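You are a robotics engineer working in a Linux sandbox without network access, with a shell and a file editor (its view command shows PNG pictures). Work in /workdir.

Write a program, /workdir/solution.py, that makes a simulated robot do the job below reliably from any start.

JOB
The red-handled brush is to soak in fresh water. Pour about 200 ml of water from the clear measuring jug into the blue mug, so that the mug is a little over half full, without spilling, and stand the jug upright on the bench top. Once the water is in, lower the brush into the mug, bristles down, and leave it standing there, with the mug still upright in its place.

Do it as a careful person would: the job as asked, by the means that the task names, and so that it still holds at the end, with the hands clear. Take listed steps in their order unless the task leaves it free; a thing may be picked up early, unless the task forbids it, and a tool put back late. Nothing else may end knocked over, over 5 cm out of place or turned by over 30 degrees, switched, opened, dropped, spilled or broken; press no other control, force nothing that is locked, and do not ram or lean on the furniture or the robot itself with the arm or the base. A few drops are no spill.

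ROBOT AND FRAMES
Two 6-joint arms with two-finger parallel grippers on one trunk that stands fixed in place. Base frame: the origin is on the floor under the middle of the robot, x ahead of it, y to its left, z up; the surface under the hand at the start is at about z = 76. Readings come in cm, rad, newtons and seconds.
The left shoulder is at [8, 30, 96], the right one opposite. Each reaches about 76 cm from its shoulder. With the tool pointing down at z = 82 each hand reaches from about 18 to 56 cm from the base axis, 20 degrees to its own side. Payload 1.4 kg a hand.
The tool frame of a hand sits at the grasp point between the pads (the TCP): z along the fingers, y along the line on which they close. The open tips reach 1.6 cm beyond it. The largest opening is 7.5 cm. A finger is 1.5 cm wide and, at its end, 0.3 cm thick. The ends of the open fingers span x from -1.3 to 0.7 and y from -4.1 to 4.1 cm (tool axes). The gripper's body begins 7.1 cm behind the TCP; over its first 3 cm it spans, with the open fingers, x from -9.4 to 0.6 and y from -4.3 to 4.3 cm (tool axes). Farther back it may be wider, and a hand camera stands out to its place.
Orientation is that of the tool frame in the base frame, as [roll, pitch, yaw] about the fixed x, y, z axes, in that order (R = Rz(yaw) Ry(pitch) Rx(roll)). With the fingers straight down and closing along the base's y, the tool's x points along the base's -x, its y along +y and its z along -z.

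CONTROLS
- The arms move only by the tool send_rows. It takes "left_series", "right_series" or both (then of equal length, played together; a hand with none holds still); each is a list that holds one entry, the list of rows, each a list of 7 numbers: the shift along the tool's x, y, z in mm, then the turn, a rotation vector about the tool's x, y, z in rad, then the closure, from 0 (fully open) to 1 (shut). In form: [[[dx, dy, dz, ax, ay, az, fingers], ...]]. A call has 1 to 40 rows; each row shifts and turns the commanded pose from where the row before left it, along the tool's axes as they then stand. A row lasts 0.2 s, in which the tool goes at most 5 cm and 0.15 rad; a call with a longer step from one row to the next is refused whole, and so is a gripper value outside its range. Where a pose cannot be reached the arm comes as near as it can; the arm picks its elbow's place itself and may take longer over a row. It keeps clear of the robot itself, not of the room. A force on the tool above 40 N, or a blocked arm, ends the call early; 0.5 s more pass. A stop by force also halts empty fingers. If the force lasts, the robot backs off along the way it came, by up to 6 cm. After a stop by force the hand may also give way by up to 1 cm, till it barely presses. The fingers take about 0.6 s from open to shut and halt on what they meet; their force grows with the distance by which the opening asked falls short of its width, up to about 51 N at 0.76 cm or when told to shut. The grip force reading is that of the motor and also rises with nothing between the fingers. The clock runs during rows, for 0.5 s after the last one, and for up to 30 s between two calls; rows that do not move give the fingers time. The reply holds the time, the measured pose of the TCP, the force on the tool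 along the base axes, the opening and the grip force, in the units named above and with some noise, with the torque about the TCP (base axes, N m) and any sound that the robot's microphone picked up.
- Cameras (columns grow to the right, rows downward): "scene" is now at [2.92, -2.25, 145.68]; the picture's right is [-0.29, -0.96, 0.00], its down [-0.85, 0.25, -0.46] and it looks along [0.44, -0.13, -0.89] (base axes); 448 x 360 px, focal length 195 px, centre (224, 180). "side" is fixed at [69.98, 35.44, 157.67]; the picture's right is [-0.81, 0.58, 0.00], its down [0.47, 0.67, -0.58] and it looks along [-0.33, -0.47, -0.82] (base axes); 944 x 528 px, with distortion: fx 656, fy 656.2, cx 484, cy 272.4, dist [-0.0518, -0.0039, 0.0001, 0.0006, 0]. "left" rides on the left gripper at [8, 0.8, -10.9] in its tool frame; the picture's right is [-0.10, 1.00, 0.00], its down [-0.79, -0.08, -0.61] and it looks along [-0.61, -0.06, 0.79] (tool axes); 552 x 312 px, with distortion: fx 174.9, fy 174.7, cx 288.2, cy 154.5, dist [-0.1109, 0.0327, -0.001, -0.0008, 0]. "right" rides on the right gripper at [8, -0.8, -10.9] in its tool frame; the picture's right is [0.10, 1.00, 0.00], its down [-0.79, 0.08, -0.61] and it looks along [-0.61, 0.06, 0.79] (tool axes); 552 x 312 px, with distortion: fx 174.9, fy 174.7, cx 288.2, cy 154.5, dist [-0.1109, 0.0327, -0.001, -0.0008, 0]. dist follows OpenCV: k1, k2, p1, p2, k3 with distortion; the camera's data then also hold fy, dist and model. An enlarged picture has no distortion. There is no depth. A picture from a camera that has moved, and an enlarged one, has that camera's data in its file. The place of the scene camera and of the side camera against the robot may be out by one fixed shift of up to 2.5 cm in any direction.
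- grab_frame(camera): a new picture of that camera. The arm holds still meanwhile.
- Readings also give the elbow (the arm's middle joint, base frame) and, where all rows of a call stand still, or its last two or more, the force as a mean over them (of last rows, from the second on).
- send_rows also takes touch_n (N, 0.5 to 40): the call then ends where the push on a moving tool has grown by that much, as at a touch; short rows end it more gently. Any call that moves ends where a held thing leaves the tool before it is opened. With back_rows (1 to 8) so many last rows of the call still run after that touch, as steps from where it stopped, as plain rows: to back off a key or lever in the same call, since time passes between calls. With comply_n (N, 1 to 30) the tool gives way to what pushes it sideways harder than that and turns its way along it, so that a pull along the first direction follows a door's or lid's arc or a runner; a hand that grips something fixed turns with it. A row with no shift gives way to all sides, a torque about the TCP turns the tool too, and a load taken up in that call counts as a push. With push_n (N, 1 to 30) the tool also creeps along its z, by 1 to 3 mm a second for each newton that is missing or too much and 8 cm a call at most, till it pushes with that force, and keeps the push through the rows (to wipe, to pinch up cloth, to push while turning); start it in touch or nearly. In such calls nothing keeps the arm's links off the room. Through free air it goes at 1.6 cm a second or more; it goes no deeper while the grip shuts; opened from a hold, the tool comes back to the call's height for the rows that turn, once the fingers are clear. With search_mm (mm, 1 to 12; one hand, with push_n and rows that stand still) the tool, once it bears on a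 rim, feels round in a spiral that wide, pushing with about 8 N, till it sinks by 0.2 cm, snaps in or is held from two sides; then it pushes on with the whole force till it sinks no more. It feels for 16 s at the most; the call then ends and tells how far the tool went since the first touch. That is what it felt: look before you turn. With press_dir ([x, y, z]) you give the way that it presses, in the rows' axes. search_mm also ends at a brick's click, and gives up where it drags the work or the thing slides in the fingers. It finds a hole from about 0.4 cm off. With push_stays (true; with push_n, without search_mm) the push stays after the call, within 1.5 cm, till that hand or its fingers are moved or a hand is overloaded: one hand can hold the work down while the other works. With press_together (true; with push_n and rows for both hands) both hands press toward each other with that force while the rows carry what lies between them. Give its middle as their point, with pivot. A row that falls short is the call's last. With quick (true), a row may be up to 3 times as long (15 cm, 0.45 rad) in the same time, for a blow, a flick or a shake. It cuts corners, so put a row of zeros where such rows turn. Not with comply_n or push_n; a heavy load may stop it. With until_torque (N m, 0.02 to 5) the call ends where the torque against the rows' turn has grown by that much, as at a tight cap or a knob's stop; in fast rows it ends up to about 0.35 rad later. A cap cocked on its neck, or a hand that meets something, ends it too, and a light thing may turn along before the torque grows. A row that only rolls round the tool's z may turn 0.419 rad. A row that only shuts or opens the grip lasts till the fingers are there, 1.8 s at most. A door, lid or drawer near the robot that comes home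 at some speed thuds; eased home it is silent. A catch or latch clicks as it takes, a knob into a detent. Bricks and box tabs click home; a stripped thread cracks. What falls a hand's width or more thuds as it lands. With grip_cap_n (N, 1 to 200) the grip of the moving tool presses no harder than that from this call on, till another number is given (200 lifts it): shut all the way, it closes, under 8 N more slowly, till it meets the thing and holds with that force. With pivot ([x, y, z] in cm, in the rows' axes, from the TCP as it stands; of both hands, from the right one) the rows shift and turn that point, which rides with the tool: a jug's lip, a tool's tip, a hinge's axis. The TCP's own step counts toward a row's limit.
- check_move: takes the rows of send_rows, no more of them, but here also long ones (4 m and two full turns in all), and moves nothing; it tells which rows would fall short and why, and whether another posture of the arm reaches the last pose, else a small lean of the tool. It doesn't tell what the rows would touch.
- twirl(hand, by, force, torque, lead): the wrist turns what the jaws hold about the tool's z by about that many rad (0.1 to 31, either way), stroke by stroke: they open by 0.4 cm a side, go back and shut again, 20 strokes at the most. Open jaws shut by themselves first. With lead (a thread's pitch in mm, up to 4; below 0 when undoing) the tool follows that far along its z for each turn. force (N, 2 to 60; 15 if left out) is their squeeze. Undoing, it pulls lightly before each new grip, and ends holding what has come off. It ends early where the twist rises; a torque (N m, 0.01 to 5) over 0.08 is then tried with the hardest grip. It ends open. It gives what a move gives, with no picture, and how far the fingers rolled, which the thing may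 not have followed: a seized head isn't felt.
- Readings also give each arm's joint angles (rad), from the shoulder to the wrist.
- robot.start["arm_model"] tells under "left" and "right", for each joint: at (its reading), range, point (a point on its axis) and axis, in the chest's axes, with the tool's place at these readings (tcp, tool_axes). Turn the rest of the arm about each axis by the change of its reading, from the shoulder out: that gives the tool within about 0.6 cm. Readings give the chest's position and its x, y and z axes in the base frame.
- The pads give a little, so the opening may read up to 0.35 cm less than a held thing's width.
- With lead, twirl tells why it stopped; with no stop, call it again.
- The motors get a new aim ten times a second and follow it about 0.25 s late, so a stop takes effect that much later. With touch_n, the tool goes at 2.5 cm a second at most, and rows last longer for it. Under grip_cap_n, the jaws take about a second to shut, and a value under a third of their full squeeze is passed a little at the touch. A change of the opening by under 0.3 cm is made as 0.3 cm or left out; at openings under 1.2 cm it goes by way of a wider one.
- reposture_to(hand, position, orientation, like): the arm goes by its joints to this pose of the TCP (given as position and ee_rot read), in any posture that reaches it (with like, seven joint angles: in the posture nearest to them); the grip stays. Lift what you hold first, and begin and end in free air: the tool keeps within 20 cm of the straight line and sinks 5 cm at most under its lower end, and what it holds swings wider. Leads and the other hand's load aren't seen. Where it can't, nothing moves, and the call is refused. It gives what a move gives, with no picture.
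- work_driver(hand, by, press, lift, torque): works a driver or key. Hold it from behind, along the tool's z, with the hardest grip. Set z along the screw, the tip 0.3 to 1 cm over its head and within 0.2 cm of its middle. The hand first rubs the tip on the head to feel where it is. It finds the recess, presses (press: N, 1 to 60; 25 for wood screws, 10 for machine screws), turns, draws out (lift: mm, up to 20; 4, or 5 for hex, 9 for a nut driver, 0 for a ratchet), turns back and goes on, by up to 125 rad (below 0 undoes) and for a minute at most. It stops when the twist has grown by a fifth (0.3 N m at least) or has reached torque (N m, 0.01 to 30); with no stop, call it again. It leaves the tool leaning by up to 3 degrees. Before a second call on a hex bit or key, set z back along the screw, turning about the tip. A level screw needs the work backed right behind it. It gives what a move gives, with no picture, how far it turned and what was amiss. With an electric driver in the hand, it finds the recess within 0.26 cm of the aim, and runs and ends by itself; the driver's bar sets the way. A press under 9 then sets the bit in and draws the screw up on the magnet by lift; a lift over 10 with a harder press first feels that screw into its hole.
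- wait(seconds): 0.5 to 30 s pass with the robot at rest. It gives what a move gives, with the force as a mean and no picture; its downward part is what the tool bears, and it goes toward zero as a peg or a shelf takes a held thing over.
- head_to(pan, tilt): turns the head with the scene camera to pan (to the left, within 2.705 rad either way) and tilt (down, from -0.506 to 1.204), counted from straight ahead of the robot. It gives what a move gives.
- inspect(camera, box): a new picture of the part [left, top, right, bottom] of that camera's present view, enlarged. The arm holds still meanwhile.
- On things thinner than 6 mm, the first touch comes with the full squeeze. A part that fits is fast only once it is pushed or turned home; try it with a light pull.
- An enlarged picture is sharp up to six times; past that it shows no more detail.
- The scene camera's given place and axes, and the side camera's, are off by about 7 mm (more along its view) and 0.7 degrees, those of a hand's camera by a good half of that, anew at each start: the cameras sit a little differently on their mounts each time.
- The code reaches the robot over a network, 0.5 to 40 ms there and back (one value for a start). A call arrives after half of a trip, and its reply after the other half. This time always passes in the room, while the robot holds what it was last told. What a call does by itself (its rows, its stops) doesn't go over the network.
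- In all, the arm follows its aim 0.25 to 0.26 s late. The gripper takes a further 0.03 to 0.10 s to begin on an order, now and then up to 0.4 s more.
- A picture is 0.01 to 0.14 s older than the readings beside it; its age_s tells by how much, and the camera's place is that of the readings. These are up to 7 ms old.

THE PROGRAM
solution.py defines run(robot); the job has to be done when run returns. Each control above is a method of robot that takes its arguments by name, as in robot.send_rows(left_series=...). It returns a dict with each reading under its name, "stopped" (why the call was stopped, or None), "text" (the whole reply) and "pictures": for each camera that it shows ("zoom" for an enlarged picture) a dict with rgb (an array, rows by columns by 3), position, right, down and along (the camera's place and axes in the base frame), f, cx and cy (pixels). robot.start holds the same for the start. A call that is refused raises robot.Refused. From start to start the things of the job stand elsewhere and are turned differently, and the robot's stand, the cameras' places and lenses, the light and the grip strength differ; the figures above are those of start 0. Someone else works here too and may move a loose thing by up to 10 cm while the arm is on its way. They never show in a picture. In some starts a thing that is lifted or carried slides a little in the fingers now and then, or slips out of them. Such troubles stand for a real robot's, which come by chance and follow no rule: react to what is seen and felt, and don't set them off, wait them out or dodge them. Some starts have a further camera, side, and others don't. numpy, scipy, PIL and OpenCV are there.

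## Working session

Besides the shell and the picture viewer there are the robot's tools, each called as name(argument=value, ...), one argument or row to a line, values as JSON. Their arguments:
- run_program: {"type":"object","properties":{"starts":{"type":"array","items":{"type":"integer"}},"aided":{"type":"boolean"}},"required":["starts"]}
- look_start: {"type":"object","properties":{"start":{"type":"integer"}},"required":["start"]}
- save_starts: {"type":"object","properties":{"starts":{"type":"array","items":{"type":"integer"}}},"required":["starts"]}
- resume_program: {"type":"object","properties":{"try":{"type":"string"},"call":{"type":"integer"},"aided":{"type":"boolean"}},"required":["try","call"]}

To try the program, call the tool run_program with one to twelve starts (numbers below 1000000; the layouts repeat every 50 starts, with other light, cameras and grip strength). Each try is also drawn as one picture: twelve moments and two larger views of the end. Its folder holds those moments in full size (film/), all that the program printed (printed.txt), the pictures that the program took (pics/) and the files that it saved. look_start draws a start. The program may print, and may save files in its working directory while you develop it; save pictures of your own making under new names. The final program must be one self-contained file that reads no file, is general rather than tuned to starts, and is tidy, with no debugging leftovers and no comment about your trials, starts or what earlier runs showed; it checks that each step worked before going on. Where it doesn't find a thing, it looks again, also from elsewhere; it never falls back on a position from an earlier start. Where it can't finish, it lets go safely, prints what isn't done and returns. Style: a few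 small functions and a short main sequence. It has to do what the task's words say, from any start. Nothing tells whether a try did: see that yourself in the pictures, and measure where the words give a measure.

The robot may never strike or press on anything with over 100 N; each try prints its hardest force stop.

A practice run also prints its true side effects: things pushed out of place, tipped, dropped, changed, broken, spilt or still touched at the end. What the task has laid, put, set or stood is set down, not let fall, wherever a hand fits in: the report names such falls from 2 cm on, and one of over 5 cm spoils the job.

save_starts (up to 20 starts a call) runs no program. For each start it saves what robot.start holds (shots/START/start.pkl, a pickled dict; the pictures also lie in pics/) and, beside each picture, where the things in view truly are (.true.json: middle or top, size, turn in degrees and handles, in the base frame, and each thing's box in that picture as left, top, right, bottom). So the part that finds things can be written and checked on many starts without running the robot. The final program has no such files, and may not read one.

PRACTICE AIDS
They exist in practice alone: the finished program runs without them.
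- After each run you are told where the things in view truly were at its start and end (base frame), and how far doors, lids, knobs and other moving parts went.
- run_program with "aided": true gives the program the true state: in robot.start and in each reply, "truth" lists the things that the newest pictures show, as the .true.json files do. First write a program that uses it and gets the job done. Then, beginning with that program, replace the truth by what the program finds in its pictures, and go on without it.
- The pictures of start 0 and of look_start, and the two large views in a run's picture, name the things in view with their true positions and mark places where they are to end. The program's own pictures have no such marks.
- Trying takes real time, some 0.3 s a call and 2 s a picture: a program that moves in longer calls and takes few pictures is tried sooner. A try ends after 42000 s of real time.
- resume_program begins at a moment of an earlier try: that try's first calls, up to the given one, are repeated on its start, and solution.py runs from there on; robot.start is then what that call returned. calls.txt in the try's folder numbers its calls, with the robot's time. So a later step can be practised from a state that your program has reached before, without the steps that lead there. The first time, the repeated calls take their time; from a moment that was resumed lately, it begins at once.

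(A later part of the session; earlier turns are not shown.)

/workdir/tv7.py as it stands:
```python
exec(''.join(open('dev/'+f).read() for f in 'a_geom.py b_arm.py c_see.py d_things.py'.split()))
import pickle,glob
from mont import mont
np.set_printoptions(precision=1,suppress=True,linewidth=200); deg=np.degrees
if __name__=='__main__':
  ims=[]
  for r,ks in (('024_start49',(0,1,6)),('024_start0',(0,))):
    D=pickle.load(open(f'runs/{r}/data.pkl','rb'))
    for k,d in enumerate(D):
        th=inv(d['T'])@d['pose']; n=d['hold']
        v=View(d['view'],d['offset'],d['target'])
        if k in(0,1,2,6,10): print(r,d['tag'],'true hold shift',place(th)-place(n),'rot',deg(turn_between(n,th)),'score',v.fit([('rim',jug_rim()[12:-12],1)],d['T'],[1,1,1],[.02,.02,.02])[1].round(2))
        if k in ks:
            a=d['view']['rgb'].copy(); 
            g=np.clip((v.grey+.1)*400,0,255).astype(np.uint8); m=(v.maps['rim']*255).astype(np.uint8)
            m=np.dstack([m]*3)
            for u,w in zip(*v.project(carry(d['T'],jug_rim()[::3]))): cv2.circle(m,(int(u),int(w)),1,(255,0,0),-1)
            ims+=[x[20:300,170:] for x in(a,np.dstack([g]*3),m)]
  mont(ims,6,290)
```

```bash
cd /workdir; cat dev/g_brush.py dev/h_main.py dev/z_debug.py
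```

```text
# ---------------------------------------------------------------- the brush

def dipping(mug, heading, height):
    """Pose of the upright brush, its bristles' end so high over the mug's rim and its flat facing the heading."""
    return pose(place(mug) + np.multiply.outer(MUG_HEIGHT + BRUSH_END + height, Z)) @ about(Z, heading + np.pi) @ about(Y, np.pi / 2)


def plan_dip(arm, grip, mug, obstacles):
    """How freely the brush goes into the mug in this grip, and the heading for it."""
    headings = bearing(place(mug) - arm.base) + rad(np.arange(-45, 46, 5))
    heights = np.array([5, -2, MUG_FLOOR - MUG_HEIGHT])
    hands = np.array([dipping(mug, heading, heights) for heading in headings]) @ grip.hold
    free = np.minimum(ease(arm, hands, grip.opening, obstacles).min(1), PLENTY)
    best = np.argmax(free - 0.1 * abs(wrap(headings - bearing(place(mug)) + arm.side * rad(35))))
    return free[best], headings[best]


def dip_options(arms, mug, obstacles):
    """Arms, grips and headings with which the brush can be stood in the mug."""
    options = [(arm, grip, *plan_dip(arm, grip, mug, obstacles)) for arm in arms for grip in DIP_GRIPS]
    options = [option for option in options if option[2] > ENOUGH]
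    if not options:
        raise Trouble("the mug is out of reach")
    return options


def dip_merits(options, brushes, obstacles):
    """For each option, how well a brush lies for it."""
    free = np.array([np.minimum(grip_ease(arm, brushes, grip, obstacles), at_mug) for arm, grip, at_mug, _ in options])
    costs = np.array([grip.cost for _, grip, _, _ in options])
    return (3 * np.clip(free, -0.5, PLENTY).T + 2.0 * (free.T > ENOUGH) - costs).T


def brush_in_hand(arm, view, hold):
    """The tool's pose in the brush's frame, from where the picture shows the brush."""
    grasp = pose(place(hold) * X)
    model = [(colour, points - place(grasp), weight) for colour, points, weight in BRUSH.fine]
    seen, score = view.fit(model, arm.pose @ inv(hold) @ grasp, [1.5, 1.5, 2.5], [0.1, 0.25, 0.25], caution=0.05)
    return inv(seen @ inv(grasp)) @ arm.pose, score


def dip(arm, eyes, mug, heading):
    hold = arm.grip.hold
    arm.rise(place(arm.goal)[2] + 10)
    arm.swing(dipping(pose([46, 16 * arm.side, BENCH]), 0, 6) @ hold)
    arm.swing(dipping(mug, heading, 5) @ hold)
    for height in (2, 1.2, 1.2):
        arm.trim()
        hold, score = brush_in_hand(arm, eyes.look(carry(mug, 18 * Z), 32), hold)
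        note("brush", arm, hold, score)
        arm.move(dipping(mug, heading, height) @ hold)
    arm.move(dipping(mug, heading, MUG_FLOOR - MUG_HEIGHT) @ hold, step=0.6)
    note("down", arm, hold, 0)
    eyes.look(carry(mug, 12 * Z), 32)
    grip, arm.grip = arm.grip, None
    arm.open_to(grip.opening)
    arm.kilos = 0
    arm.move(arm.goal @ pose(-7 * Z))
    arm.rise(108)
    arm.park()
    eyes.look(carry(mug, 12 * Z), 32)


def stand_brush(arms, eyes):
    for _ in range(5):
        mug, jug, brush = eyes.find(MUG), eyes.find(JUG), eyes.find(BRUSH)
        obstacles = np.vstack([posts(MUG, mug), posts(JUG, jug)])
        options = dip_options(arms, mug, obstacles)
        merits = dip_merits(options, brush, obstacles)
        if merits.max() > 1.5:
            break
        shift_thing(arms, eyes, BRUSH, brush, BRUSH_GRIPS, obstacles, lambda brushes: dip_merits(options, brushes, obstacles).max(0), 0.07)
    else:
        raise Trouble("the brush would not come to lie handy")
    arm, grip, _, heading = options[merits.argmax()]
    take(arm, eyes, BRUSH, brush, grip, 0.07)
    dip(arm, eyes, mug, heading)


def run(robot):
    arms = [Arm(robot, "right"), Arm(robot, "left")]
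    for arm in arms:
        arm.park()
    eyes = Eyes(robot)
    eyes.calibrate(arms)
    for step in (fill_mug, stand_brush):
        for _ in range(3):
            try:
                step(arms, eyes)
                break
            except Trouble as trouble:
                log("TROUBLE", trouble)
                if max(arm.width for arm in arms if arm.grip is not None or arm is arms[0]) > 0.15:
                    return
                for arm in arms:
                    arm.release()




# ---- debugging hooks (development only)
import pickle
np.set_printoptions(precision=1,suppress=True,linewidth=200); deg=np.degrees
TRUTH={}; LOGF=open('log.txt','w'); STATE={'t':0,'n':0}; VIEWS=[]; DATA=[]
NAMES={'jug':'measuring jug','mug':'mug','brush':'dusting brush'}
def log(*a): print('%3d %4.0f'%(STATE['n'],STATE['t']),*a,file=LOGF,flush=True)
class Spy:
    def __init__(s,r): s.r=r; s.start=r.start; s.Refused=r.Refused; s.note(r.start)
    def note(s,r):
        for t in r.get('truth',[]):
            o=TRUTH.get(t['name'])
            TRUTH[t['name']]=t
        STATE['t']=r.get('time',STATE['t']); STATE['F']=r.get('right_wrist_force',STATE.get('F'))
        if r.get('stopped'): log('STOPPED',r['stopped'])
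        for l in r.get('text','').split('\n'):
            if any(w in l for w in('sound','heard','microphone','out of reach')): log('TEXT',l[:200])
    def __getattr__(s,n):
        def f(**k):
            STATE['n']+=1; r=getattr(s.r,n)(**k); s.note(r); return r
        return f
def truepose(name,guess):
    t=TRUTH.get(NAMES[name])
    if not t or 'handles' not in t: return None
    c,h={'jug':([1.55,0,7.25],[9.62,0,8.0]),'mug':([1.9,0,4.75],[7.25,0,5.5]),'brush':([0,0,0],[-6.4,0,0])}[name]
    def f(x):
        P=pose(x[:3])@guess@pose(turn=x[3:])
        return np.r_[(carry(P,c)-t['centre'])/.04,(carry(P,h)-t['handles'][0])/.04,(deg(np.arccos(np.clip(P[2,2],-1,1)))-t['tilt'])/.4*(name!='brush'),x[3:]/.1]
    x=least_squares(f,np.zeros(6)+1e-3).x
    return pose(x[:3])@guess@pose(turn=x[3:])
def cmp(name,P):
    T=truepose(name,P)
    if T is None: return ''
    pt={'jug':JUG_LIP,'mug':[0,0,9.5],'brush':[11,0,0]}[name]
    return 'true-est pt %s rot %s tilt %s'%(carry(T,pt)-carry(P,pt),deg(turn_between(P,T)@P[:3,:3]).round(0),TRUTH[NAMES[name]]['tilt'])
def fp(P): return '(%.1f %.1f %.1f %.0f)'%(*place(P),deg(bearing(P[:3,0])))
def note(tag,arm,hold,score):
    name='brush' if abs(arm.grip.hold[2,3])<3 else 'jug'; P=arm.pose@inv(hold); T=truepose(name,P); M=truepose('mug',pose([55,0,76]))
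    rel=carry(T,JUG_LIP if name=='jug' else [11,0,0])-carry(M,9.5*Z) if T is not None and M is not None else ''
    DATA.append(dict(tag=tag,pose=arm.pose,hold=arm.grip.hold,est=hold,T=T,M=M,view=VIEWS[-1][3],offset=VIEWS[-1][1],target=VIEWS[-1][2][0])); pickle.dump(DATA,open('data.pkl','wb'))
    log(tag,'s%.2f w%.2f'%(score,arm.width),'tilt %.1f'%deg(np.arccos(P[2,2])),'lead %.1f'%norm(place(arm.sent)-place(arm.pose)),'err',place(arm.pose)-place(arm.goal),cmp(name,P),'rel',rel)
def hook(cls,name,after):
    old=getattr(cls,name) if cls else globals()[name]
    def new(*a,**k):
        try: r=old(*a,**k)
        except Trouble as t: log('TROUBLE in',name,t); raise
        after(r,*a); return r
    setattr(cls,name,new) if cls else globals().__setitem__(name,new)
def gdesc(g):
    h=g.hold
    return 'rim%d/%d'%(deg(bearing(place(h))),deg(np.arccos(-h[2,2]))) if h[2,3]>11 else 'side%d/%d'%(np.sign(h[1,2]),deg(np.arcsin(-h[2,2]))+.5) if h[2,3]>5 else 'x%.0f a%.0f %+d'%(h[0,3],-deg(np.arcsin(h[0,2])),np.sign(h[0,0]))
hook(View,'fit',lambda r,*a:STATE.__setitem__('score',r[1]))
hook(Eyes,'look',lambda r,e,*a:VIEWS.append((STATE['n'],e.offset,a,r.picture)) or pickle.dump(VIEWS,open('views.pkl','wb')))
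hook(Eyes,'calibrate',lambda r,e,*a:log('offset',e.offset))
hook(Eyes,'check',lambda r,e,t,f,*a:log('check',t.name,'s%.2f'%STATE['score'],None if r is None else fp(r)+' '+cmp(t.name,r)))
hook(None,'jug_level',lambda r,*a:log('level %.2f'%r))
hook(None,'plan_pour',lambda r,a,m,l:log('pour plan',gdesc(r[0]),'%.0f'%deg(r[1]-bearing(place(m)))))
hook(None,'plan_shift',lambda r,*a:log('shift',r[0].name,gdesc(r[1]),r[2],'%.0f'%deg(r[3])))
hook(None,'check_hold',lambda r,a,t,g:log('held',t.name,gdesc(g),'w%.2f'%a.width,'err',place(a.pose)-place(a.goal),cmp(t.name,a.pose@inv(g.hold))))
_send=Arm.send
def send(arm,commands):
    last=commands[-1]; first=arm.sent; p0=arm.pose
    try: _send(arm,commands)
    finally:
        STATE['lead']=max(STATE.get('lead',0),norm(place(last)-place(arm.pose)))
        if arm.kilos>0.2 and VERBOSE: log('   send',len(commands),'cmd %.1f/%.2f'%(norm(place(last)-place(first)),norm(turn_between(first,last))),'went %.1f/%.2f'%(norm(place(p0)-place(arm.pose)),norm(turn_between(p0,arm.pose))),'lead %.1f/%.2f'%(norm(place(last)-place(arm.pose)),norm(turn_between(arm.pose,last))),'dq',(arm.joints(last)-arm.joints(arm.pose))*100,'F',STATE.get('F'))
Arm.send=send; VERBOSE=False
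_run=run
def run(robot):
    try: _run(Spy(robot))
    finally: log('END lead %.1f'%STATE.get('lead',0),{n:(TRUTH[m]['centre'],TRUTH[m].get('tilt')) for n,m in NAMES.items() if m in TRUTH})
```

```bash
cd /workdir; cat tv8.py; echo -----; cat tv9.py; echo ----; cat tp1.py; cat mk.sh; cat mont.py; ls runs | tail -8; ls runs/024_start49; cat runs/024_start49/log.txt | cut -c1-200
```

```text
from tv7 import *
def profile(v,M,span=.9):
    hs=np.arange(1,9.4,.05); away=bearing(place(M)-v.eye)
    P=np.array([ring(3.45,h,21,span,away) for h in hs])+place(M)
    ray=v.eye-P; top=P+ray*((85.5-P[...,2])/ray[...,2])[...,None]
    seen=norm((top-place(M))[...,:2],axis=-1)<3.3
    return hs,np.where(seen,v.sample(v.grey,P),np.nan),np.where(seen,v.sample(np.log(v.rgb[...,1]),P),np.nan)
if __name__=='__main__':
  import warnings; warnings.simplefilter('ignore')
  ims=[]
  for r in ('024_start49','024_start0'):
    V=[v for v in pickle.load(open(f'runs/{r}/views.pkl','rb')) if v[2][1]==22]
    v=View(V[0][3],V[0][1],V[0][2][0]); M,_=v.fit(MUG.fine,pose(V[0][2][0]*[1,1,0]+76*Z),[3,3,0],[0,0,0])
    for k in (0,-6,-4,-2,-1):
        x=V[k]; v=View(x[3],x[1],x[2][0]); hs,g,l=profile(v,M)
        print(r,k,(np.nanmedian(g,1)[20::6]*100).round(0).astype(int)[2:]); 
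        u,w=v.project(carry(M,[[0,0,9.5]])); u,w=int(u[0]),int(w[0])
        ims+=[x[3]['rgb'][w-70:w+70,u-80:u+80]]
    for k in (0,-6,-4,-2,-1):
        x=V[k]; v=View(x[3],x[1],x[2][0]); u,w=v.project(carry(M,[[0,0,9.5]])); u,w=int(u[0]),int(w[0])
        ims+=[np.dstack([np.clip((v.grey-.6)*400,0,255).astype(np.uint8)]*3)[w-70:w+70,u-80:u+80]]
  print(hs[20::6][2:]); mont(ims,5,300)
-----
from tv7 import *
class R: start=pickle.load(open('shots/0/start.pkl','rb'))
arm=Arm(R,'right'); arm.width=1.0
rim=jug_rim(); out=rim*[1,1,0]; out=out/norm(out,axis=1)[:,None]*.25+.25*Z
MODELS={'rim':[('rim',rim,1.)],'both':[('rim',rim,.7),('wall',rim-out,.3),('wall',rim+out,-.3)],'both2':[('rim',rim,.5),('wall',rim-out,.5),('wall',rim+out,-.5)]}
ims=[]
for r in ('024_start49','024_start0'):
    D=pickle.load(open(f'runs/{r}/data.pkl','rb'))
    for k,d in enumerate(D):
        if k not in (0,1,2,4,7,10): continue
        arm.pose=d['pose']; v=View(d['view'],d['offset'],d['target'],arm.balls()); g=pose(place(d['hold'])); o='%s %d'%(r[4:],k)
        for n,m in MODELS.items():
            m=[(c,p-place(g),w) for c,p,w in m]; G=d['pose']@inv(d['hold'])@g
            S,s=v.fit(m,G,[1.5]*3,[.12,.2,.17],caution=.05); S=S@inv(g)
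            o+=' | %s %.2f %s %s'%(n,s,carry(d['T'],JUG_LIP)-carry(S,JUG_LIP),deg(turn_between(S,d['T'])@S[:3,:3]).round())
        print(o,'share %.2f'%v.shown(m,G)[1])
        if k in(0,2,10):
            a=d['view']['rgb'].copy(); a[v.clear<.5]=a[v.clear<.5]*[.7,1.2,.7]
            for u,w in zip(*v.project(carry(S,jug_rim()[::3]))): cv2.circle(a,(int(u),int(w)),1,(255,0,0),-1)
            ims.append(a)
mont(ims,3,448)
----
import sys,time
exec(''.join(open('dev/'+f).read() for f in 'a_geom.py b_arm.py c_see.py d_things.py e_handle.py f_pour.py g_brush.py'.split()))
from summ import load
np.set_printoptions(precision=2,suppress=True,linewidth=200); deg=np.degrees
def tp(t,off,z=76):
    y=rad(t['yaw']); return pose([t['centre'][0]-off*cos(y),t['centre'][1]-off*sin(y),z],Z*y)
class Rb: pass
TAPE=None
def free_spots(view,thing,frames): return clearance(carry(frames,thing.posts[:,:3]*[1,1,0]),thing.posts[:,3],TAPE)>1.5
def desc(g):
    h=g.hold
    return 'rim%d/%d'%(deg(bearing(place(h))),deg(np.arccos(-h[2,2]))) if h[2,3]>11 else 'side%d'%np.sign(h[1,2]) if h[2,3]>5 else 'x%.0f a%.0f'%(h[0,3],-deg(np.arcsin(h[0,2])))
f=lambda P:'(%.0f,%.0f,%.0f)'%(P[0,3],P[1,3],deg(bearing(P[:3,0])))
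def plan(s,J,M,B,arms):
    out='%d'%s; t0=time.time()
    try:
        arm=arms[0]; pg,hd=plan_pour(arm,M,7.2); out+=' g%.0f %.0f'%(deg(-np.arcsin(pg.hold[2,2])),deg(hd-bearing(place(M))))
        for i in range(4):
            if ready_to_pour(arm,pg,J,M,hd): break
            a,g,sh,tn=plan_shift([arm],JUG,J,JUG_GRIPS,posts(MUG,M),None,pour_merit(arm,pg,M,hd)); e=grip_ease(a,J,g,posts(MUG,M))
            J=pose(-LIFT*Z)@slide(J,sh,tn,np.ones(1))[0]; out+=' %s %s e%.2f %s'%(a.name[0],desc(g),e,f(J))
        else: out+=' FAIL'
        J=pose(-LIFT*Z)@pouring(M,hd,0.,1.); ob=np.vstack([posts(MUG,M),posts(JUG,J)]); op=dip_options(arms,M,ob); out+=' |'
        for i in range(4):
            m=dip_merits(op,B,ob)
            if m.max()>1.5: o=op[m.argmax()]; out+=' %s %s h%.0f m%.1f'%(o[0].name[0],desc(o[1]),deg(o[3]),m.max()); break
            a,g,sh,tn=plan_shift(arms,BRUSH,B,BRUSH_GRIPS,ob,None,lambda b:dip_merits(op,b,ob).max(0)); e=grip_ease(a,B,g,ob)
            B=pose(-LIFT*Z)@slide(B,sh,tn,np.ones(1))[0]; out+=' [%s %s e%.2f %s]'%(a.name[0],desc(g),e,f(B))
        else: out+=' FAIL'
    except Trouble as t: out+=' TROUBLE %s'%t
    return out+' t%.1f'%(time.time()-t0)
if __name__=='__main__':
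  for s in range(50):
    d,T=load(s); rb=Rb(); rb.start=d; arms=[Arm(rb,'right'),Arm(rb,'left')]
    J,M,B=tp(T['measuring jug'],1.55),tp(T['mug'],1.9),tp(T['dusting brush'],0,76.85); t=T['wooden bench top']['top']; TAPE=np.array([[t[0]-14,t[1]-70,78,3.]])
    print(plan(s,J,M,B,arms))
#!/bin/sh
cd /workdir/dev; cat "$@" > ../solution.py
import sys,glob
from PIL import Image
def mont(files,cols,w,out='pics/m1.png'):
    ims=[Image.open(f).convert('RGB') if isinstance(f,str) else Image.fromarray(f) for f in files]
    ims=[i.resize((w,round(i.height*w/i.width)),Image.LANCZOS) for i in ims]
    rows=[ims[i:i+cols] for i in range(0,len(ims),cols)]
    W=Image.new('RGB',(w*cols,sum(max(i.height for i in r) for r in rows))); y=0
    for r in rows:
        for k,i in enumerate(r): W.paste(i,(k*w,y))
        y+=max(i.height for i in r)
    W.save('/workdir/'+out)
if __name__=='__main__': mont(sys.argv[3:],int(sys.argv[1]),int(sys.argv[2]))
023_start0
023_start1
023_start2
023_start3
023_start49
024_start0
024_start49
024_start7
calls.txt
data.pkl
film
film.png
log.txt
pics
printed.txt
solution.py
views.pkl
 14   30 offset [-1.9 -0.7  0.2]
 16   30 check mug s0.77 (60.1 -3.9 76.0 105) true-est pt [ 0.6  0.3 -0. ] rot [ 0. -0.  0.] tilt 0
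 18   30 check jug s0.76 (52.4 -19.3 76.0 -71) true-est pt [ 0.5  0.5 -0.1] rot [ 0. -0.  1.] tilt 0
 18   30 level 6.80
 18   30 pour plan side1/15 95
 22   39 check jug s0.84 (52.4 -19.3 76.0 -71) true-est pt [ 0.5  0.5 -0.1] rot [ 0. -0.  1.] tilt 0
 27   47 held jug side1/15 w0.99 err [0.1 0.4 0.6] true-est pt [ 0.3  0.7 -1.3] rot [-2. -4.  2.] tilt 2
 29   51 held jug side1/15 w0.97 err [-0.1  0.  -0.1] true-est pt [ 0.1  0.7 -2.3] rot [-1. -7.  2.] tilt 7
 33   60 align s0.23 w0.97 tilt 27.2 lead 5.9 err [0.  0.1 0. ] true-est pt [-0.7 -2.6 -5. ] rot [  4. -13.   3.] tilt 41 rel [-2.4 -3.4  5. ]
 36   64 align s0.29 w0.97 tilt 48.2 lead 5.2 err [0.1 0.1 0.2] true-est pt [ 0.5  0.5 -0.4] rot [ 3. -0.  1.] tilt 48 rel [-0.4 -5.3  1. ]
 40   70 pour 42.0 s0.38 w0.97 tilt 42.0 lead 5.8 err [ 0.  -0.   0.1] true-est pt [ 0.8  0.6 -0.3] rot [ 0. -0.  1.] tilt 42 rel [ 0.4 -0.4  4.7]
 44   75 pour 46.0 s0.41 w0.97 tilt 45.9 lead 5.7 err [ 0.  -0.   0.1] true-est pt [ 0.7  0.6 -0.3] rot [ 0. -0.  1.] tilt 46 rel [ 0.4 -0.4  4.2]
 48   79 pour 48.0 s0.38 w0.97 tilt 47.9 lead 5.5 err [-0.   0.   0.2] true-est pt [ 0.8  0.6 -0.2] rot [-0.  0.  1.] tilt 48 rel [ 0.5 -0.3  4.1]
 52   83 pour 50.0 s0.44 w0.97 tilt 50.2 lead 5.4 err [-0.1 -0.  -0.1] true-est pt [ 0.9  0.6 -0.3] rot [0. 0. 1.] tilt 50 rel [ 0.3 -0.4  3.5]
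 56   87 pour 52.0 s0.44 w0.97 tilt 52.6 lead 5.3 err [-0.1 -0.1 -0.4] true-est pt [ 1.2  0.6 -0.4] rot [-3. -0.  1.] tilt 53 rel [ 0.7 -0.5  2.9]
 60   92 pour 54.0 s0.46 w0.97 tilt 54.5 lead 4.9 err [-0.1 -0.1 -0.4] true-est pt [ 1.3  0.6 -0.3] rot [-4. -0.  1.] tilt 55 rel [ 0.7 -0.5  3. ]
 64   96 pour 56.0 s0.48 w0.97 tilt 56.3 lead 4.5 err [-0.1 -0.1 -0.3] true-est pt [ 1.1  0.6 -0.4] rot [-2. -0.  1.] tilt 57 rel [ 0.5 -0.5  2.9]
 68  100 pour 58.0 s0.46 w0.97 tilt 58.4 lead 4.2 err [-0.1 -0.1 -0.4] true-est pt [ 0.9  0.6 -0.5] rot [ 0. -1.  0.] tilt 59 rel [ 0.3 -0.5  2.8]
 72  104 pour 60.0 s0.48 w0.97 tilt 60.2 lead 3.7 err [-0.  -0.  -0.1] true-est pt [ 0.9  0.7 -0.2] rot [-1.  0.  1.] tilt 60 rel [ 0.4 -0.3  3.4]
 85  130 check mug s0.73 (60.1 -3.9 76.0 105) true-est pt [ 0.6  0.3 -0. ] rot [ 0. -0.  0.] tilt 0
 87  130 check jug s0.67 (53.4 -19.9 76.0 -66) true-est pt [ 0.5  0.5 -0.1] rot [ 0. -0.  1.] tilt 0
 89  130 check brush s0.67 (35.5 12.6 76.8 -112) true-est pt [ 0.3 -0.6 -0. ] rot [-0. -0. -0.] tilt 0
 93  139 check brush s0.48 (35.4 12.4 76.8 -113) true-est pt [ 0.4 -0.4 -0. ] rot [ 0. -0. -0.] tilt 0
 98  148 TROUBLE in check_hold the brush is not in the fingers
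 98  148 TROUBLE the brush is not in the fingers
 98  148 END lead 6.3 {'jug': ([54.6, -20.8, 83.2], 0), 'mug': ([60.2, -1.8, 80.7], 0), 'brush': ([39.0, 6.5, 77.0], 7)}
```

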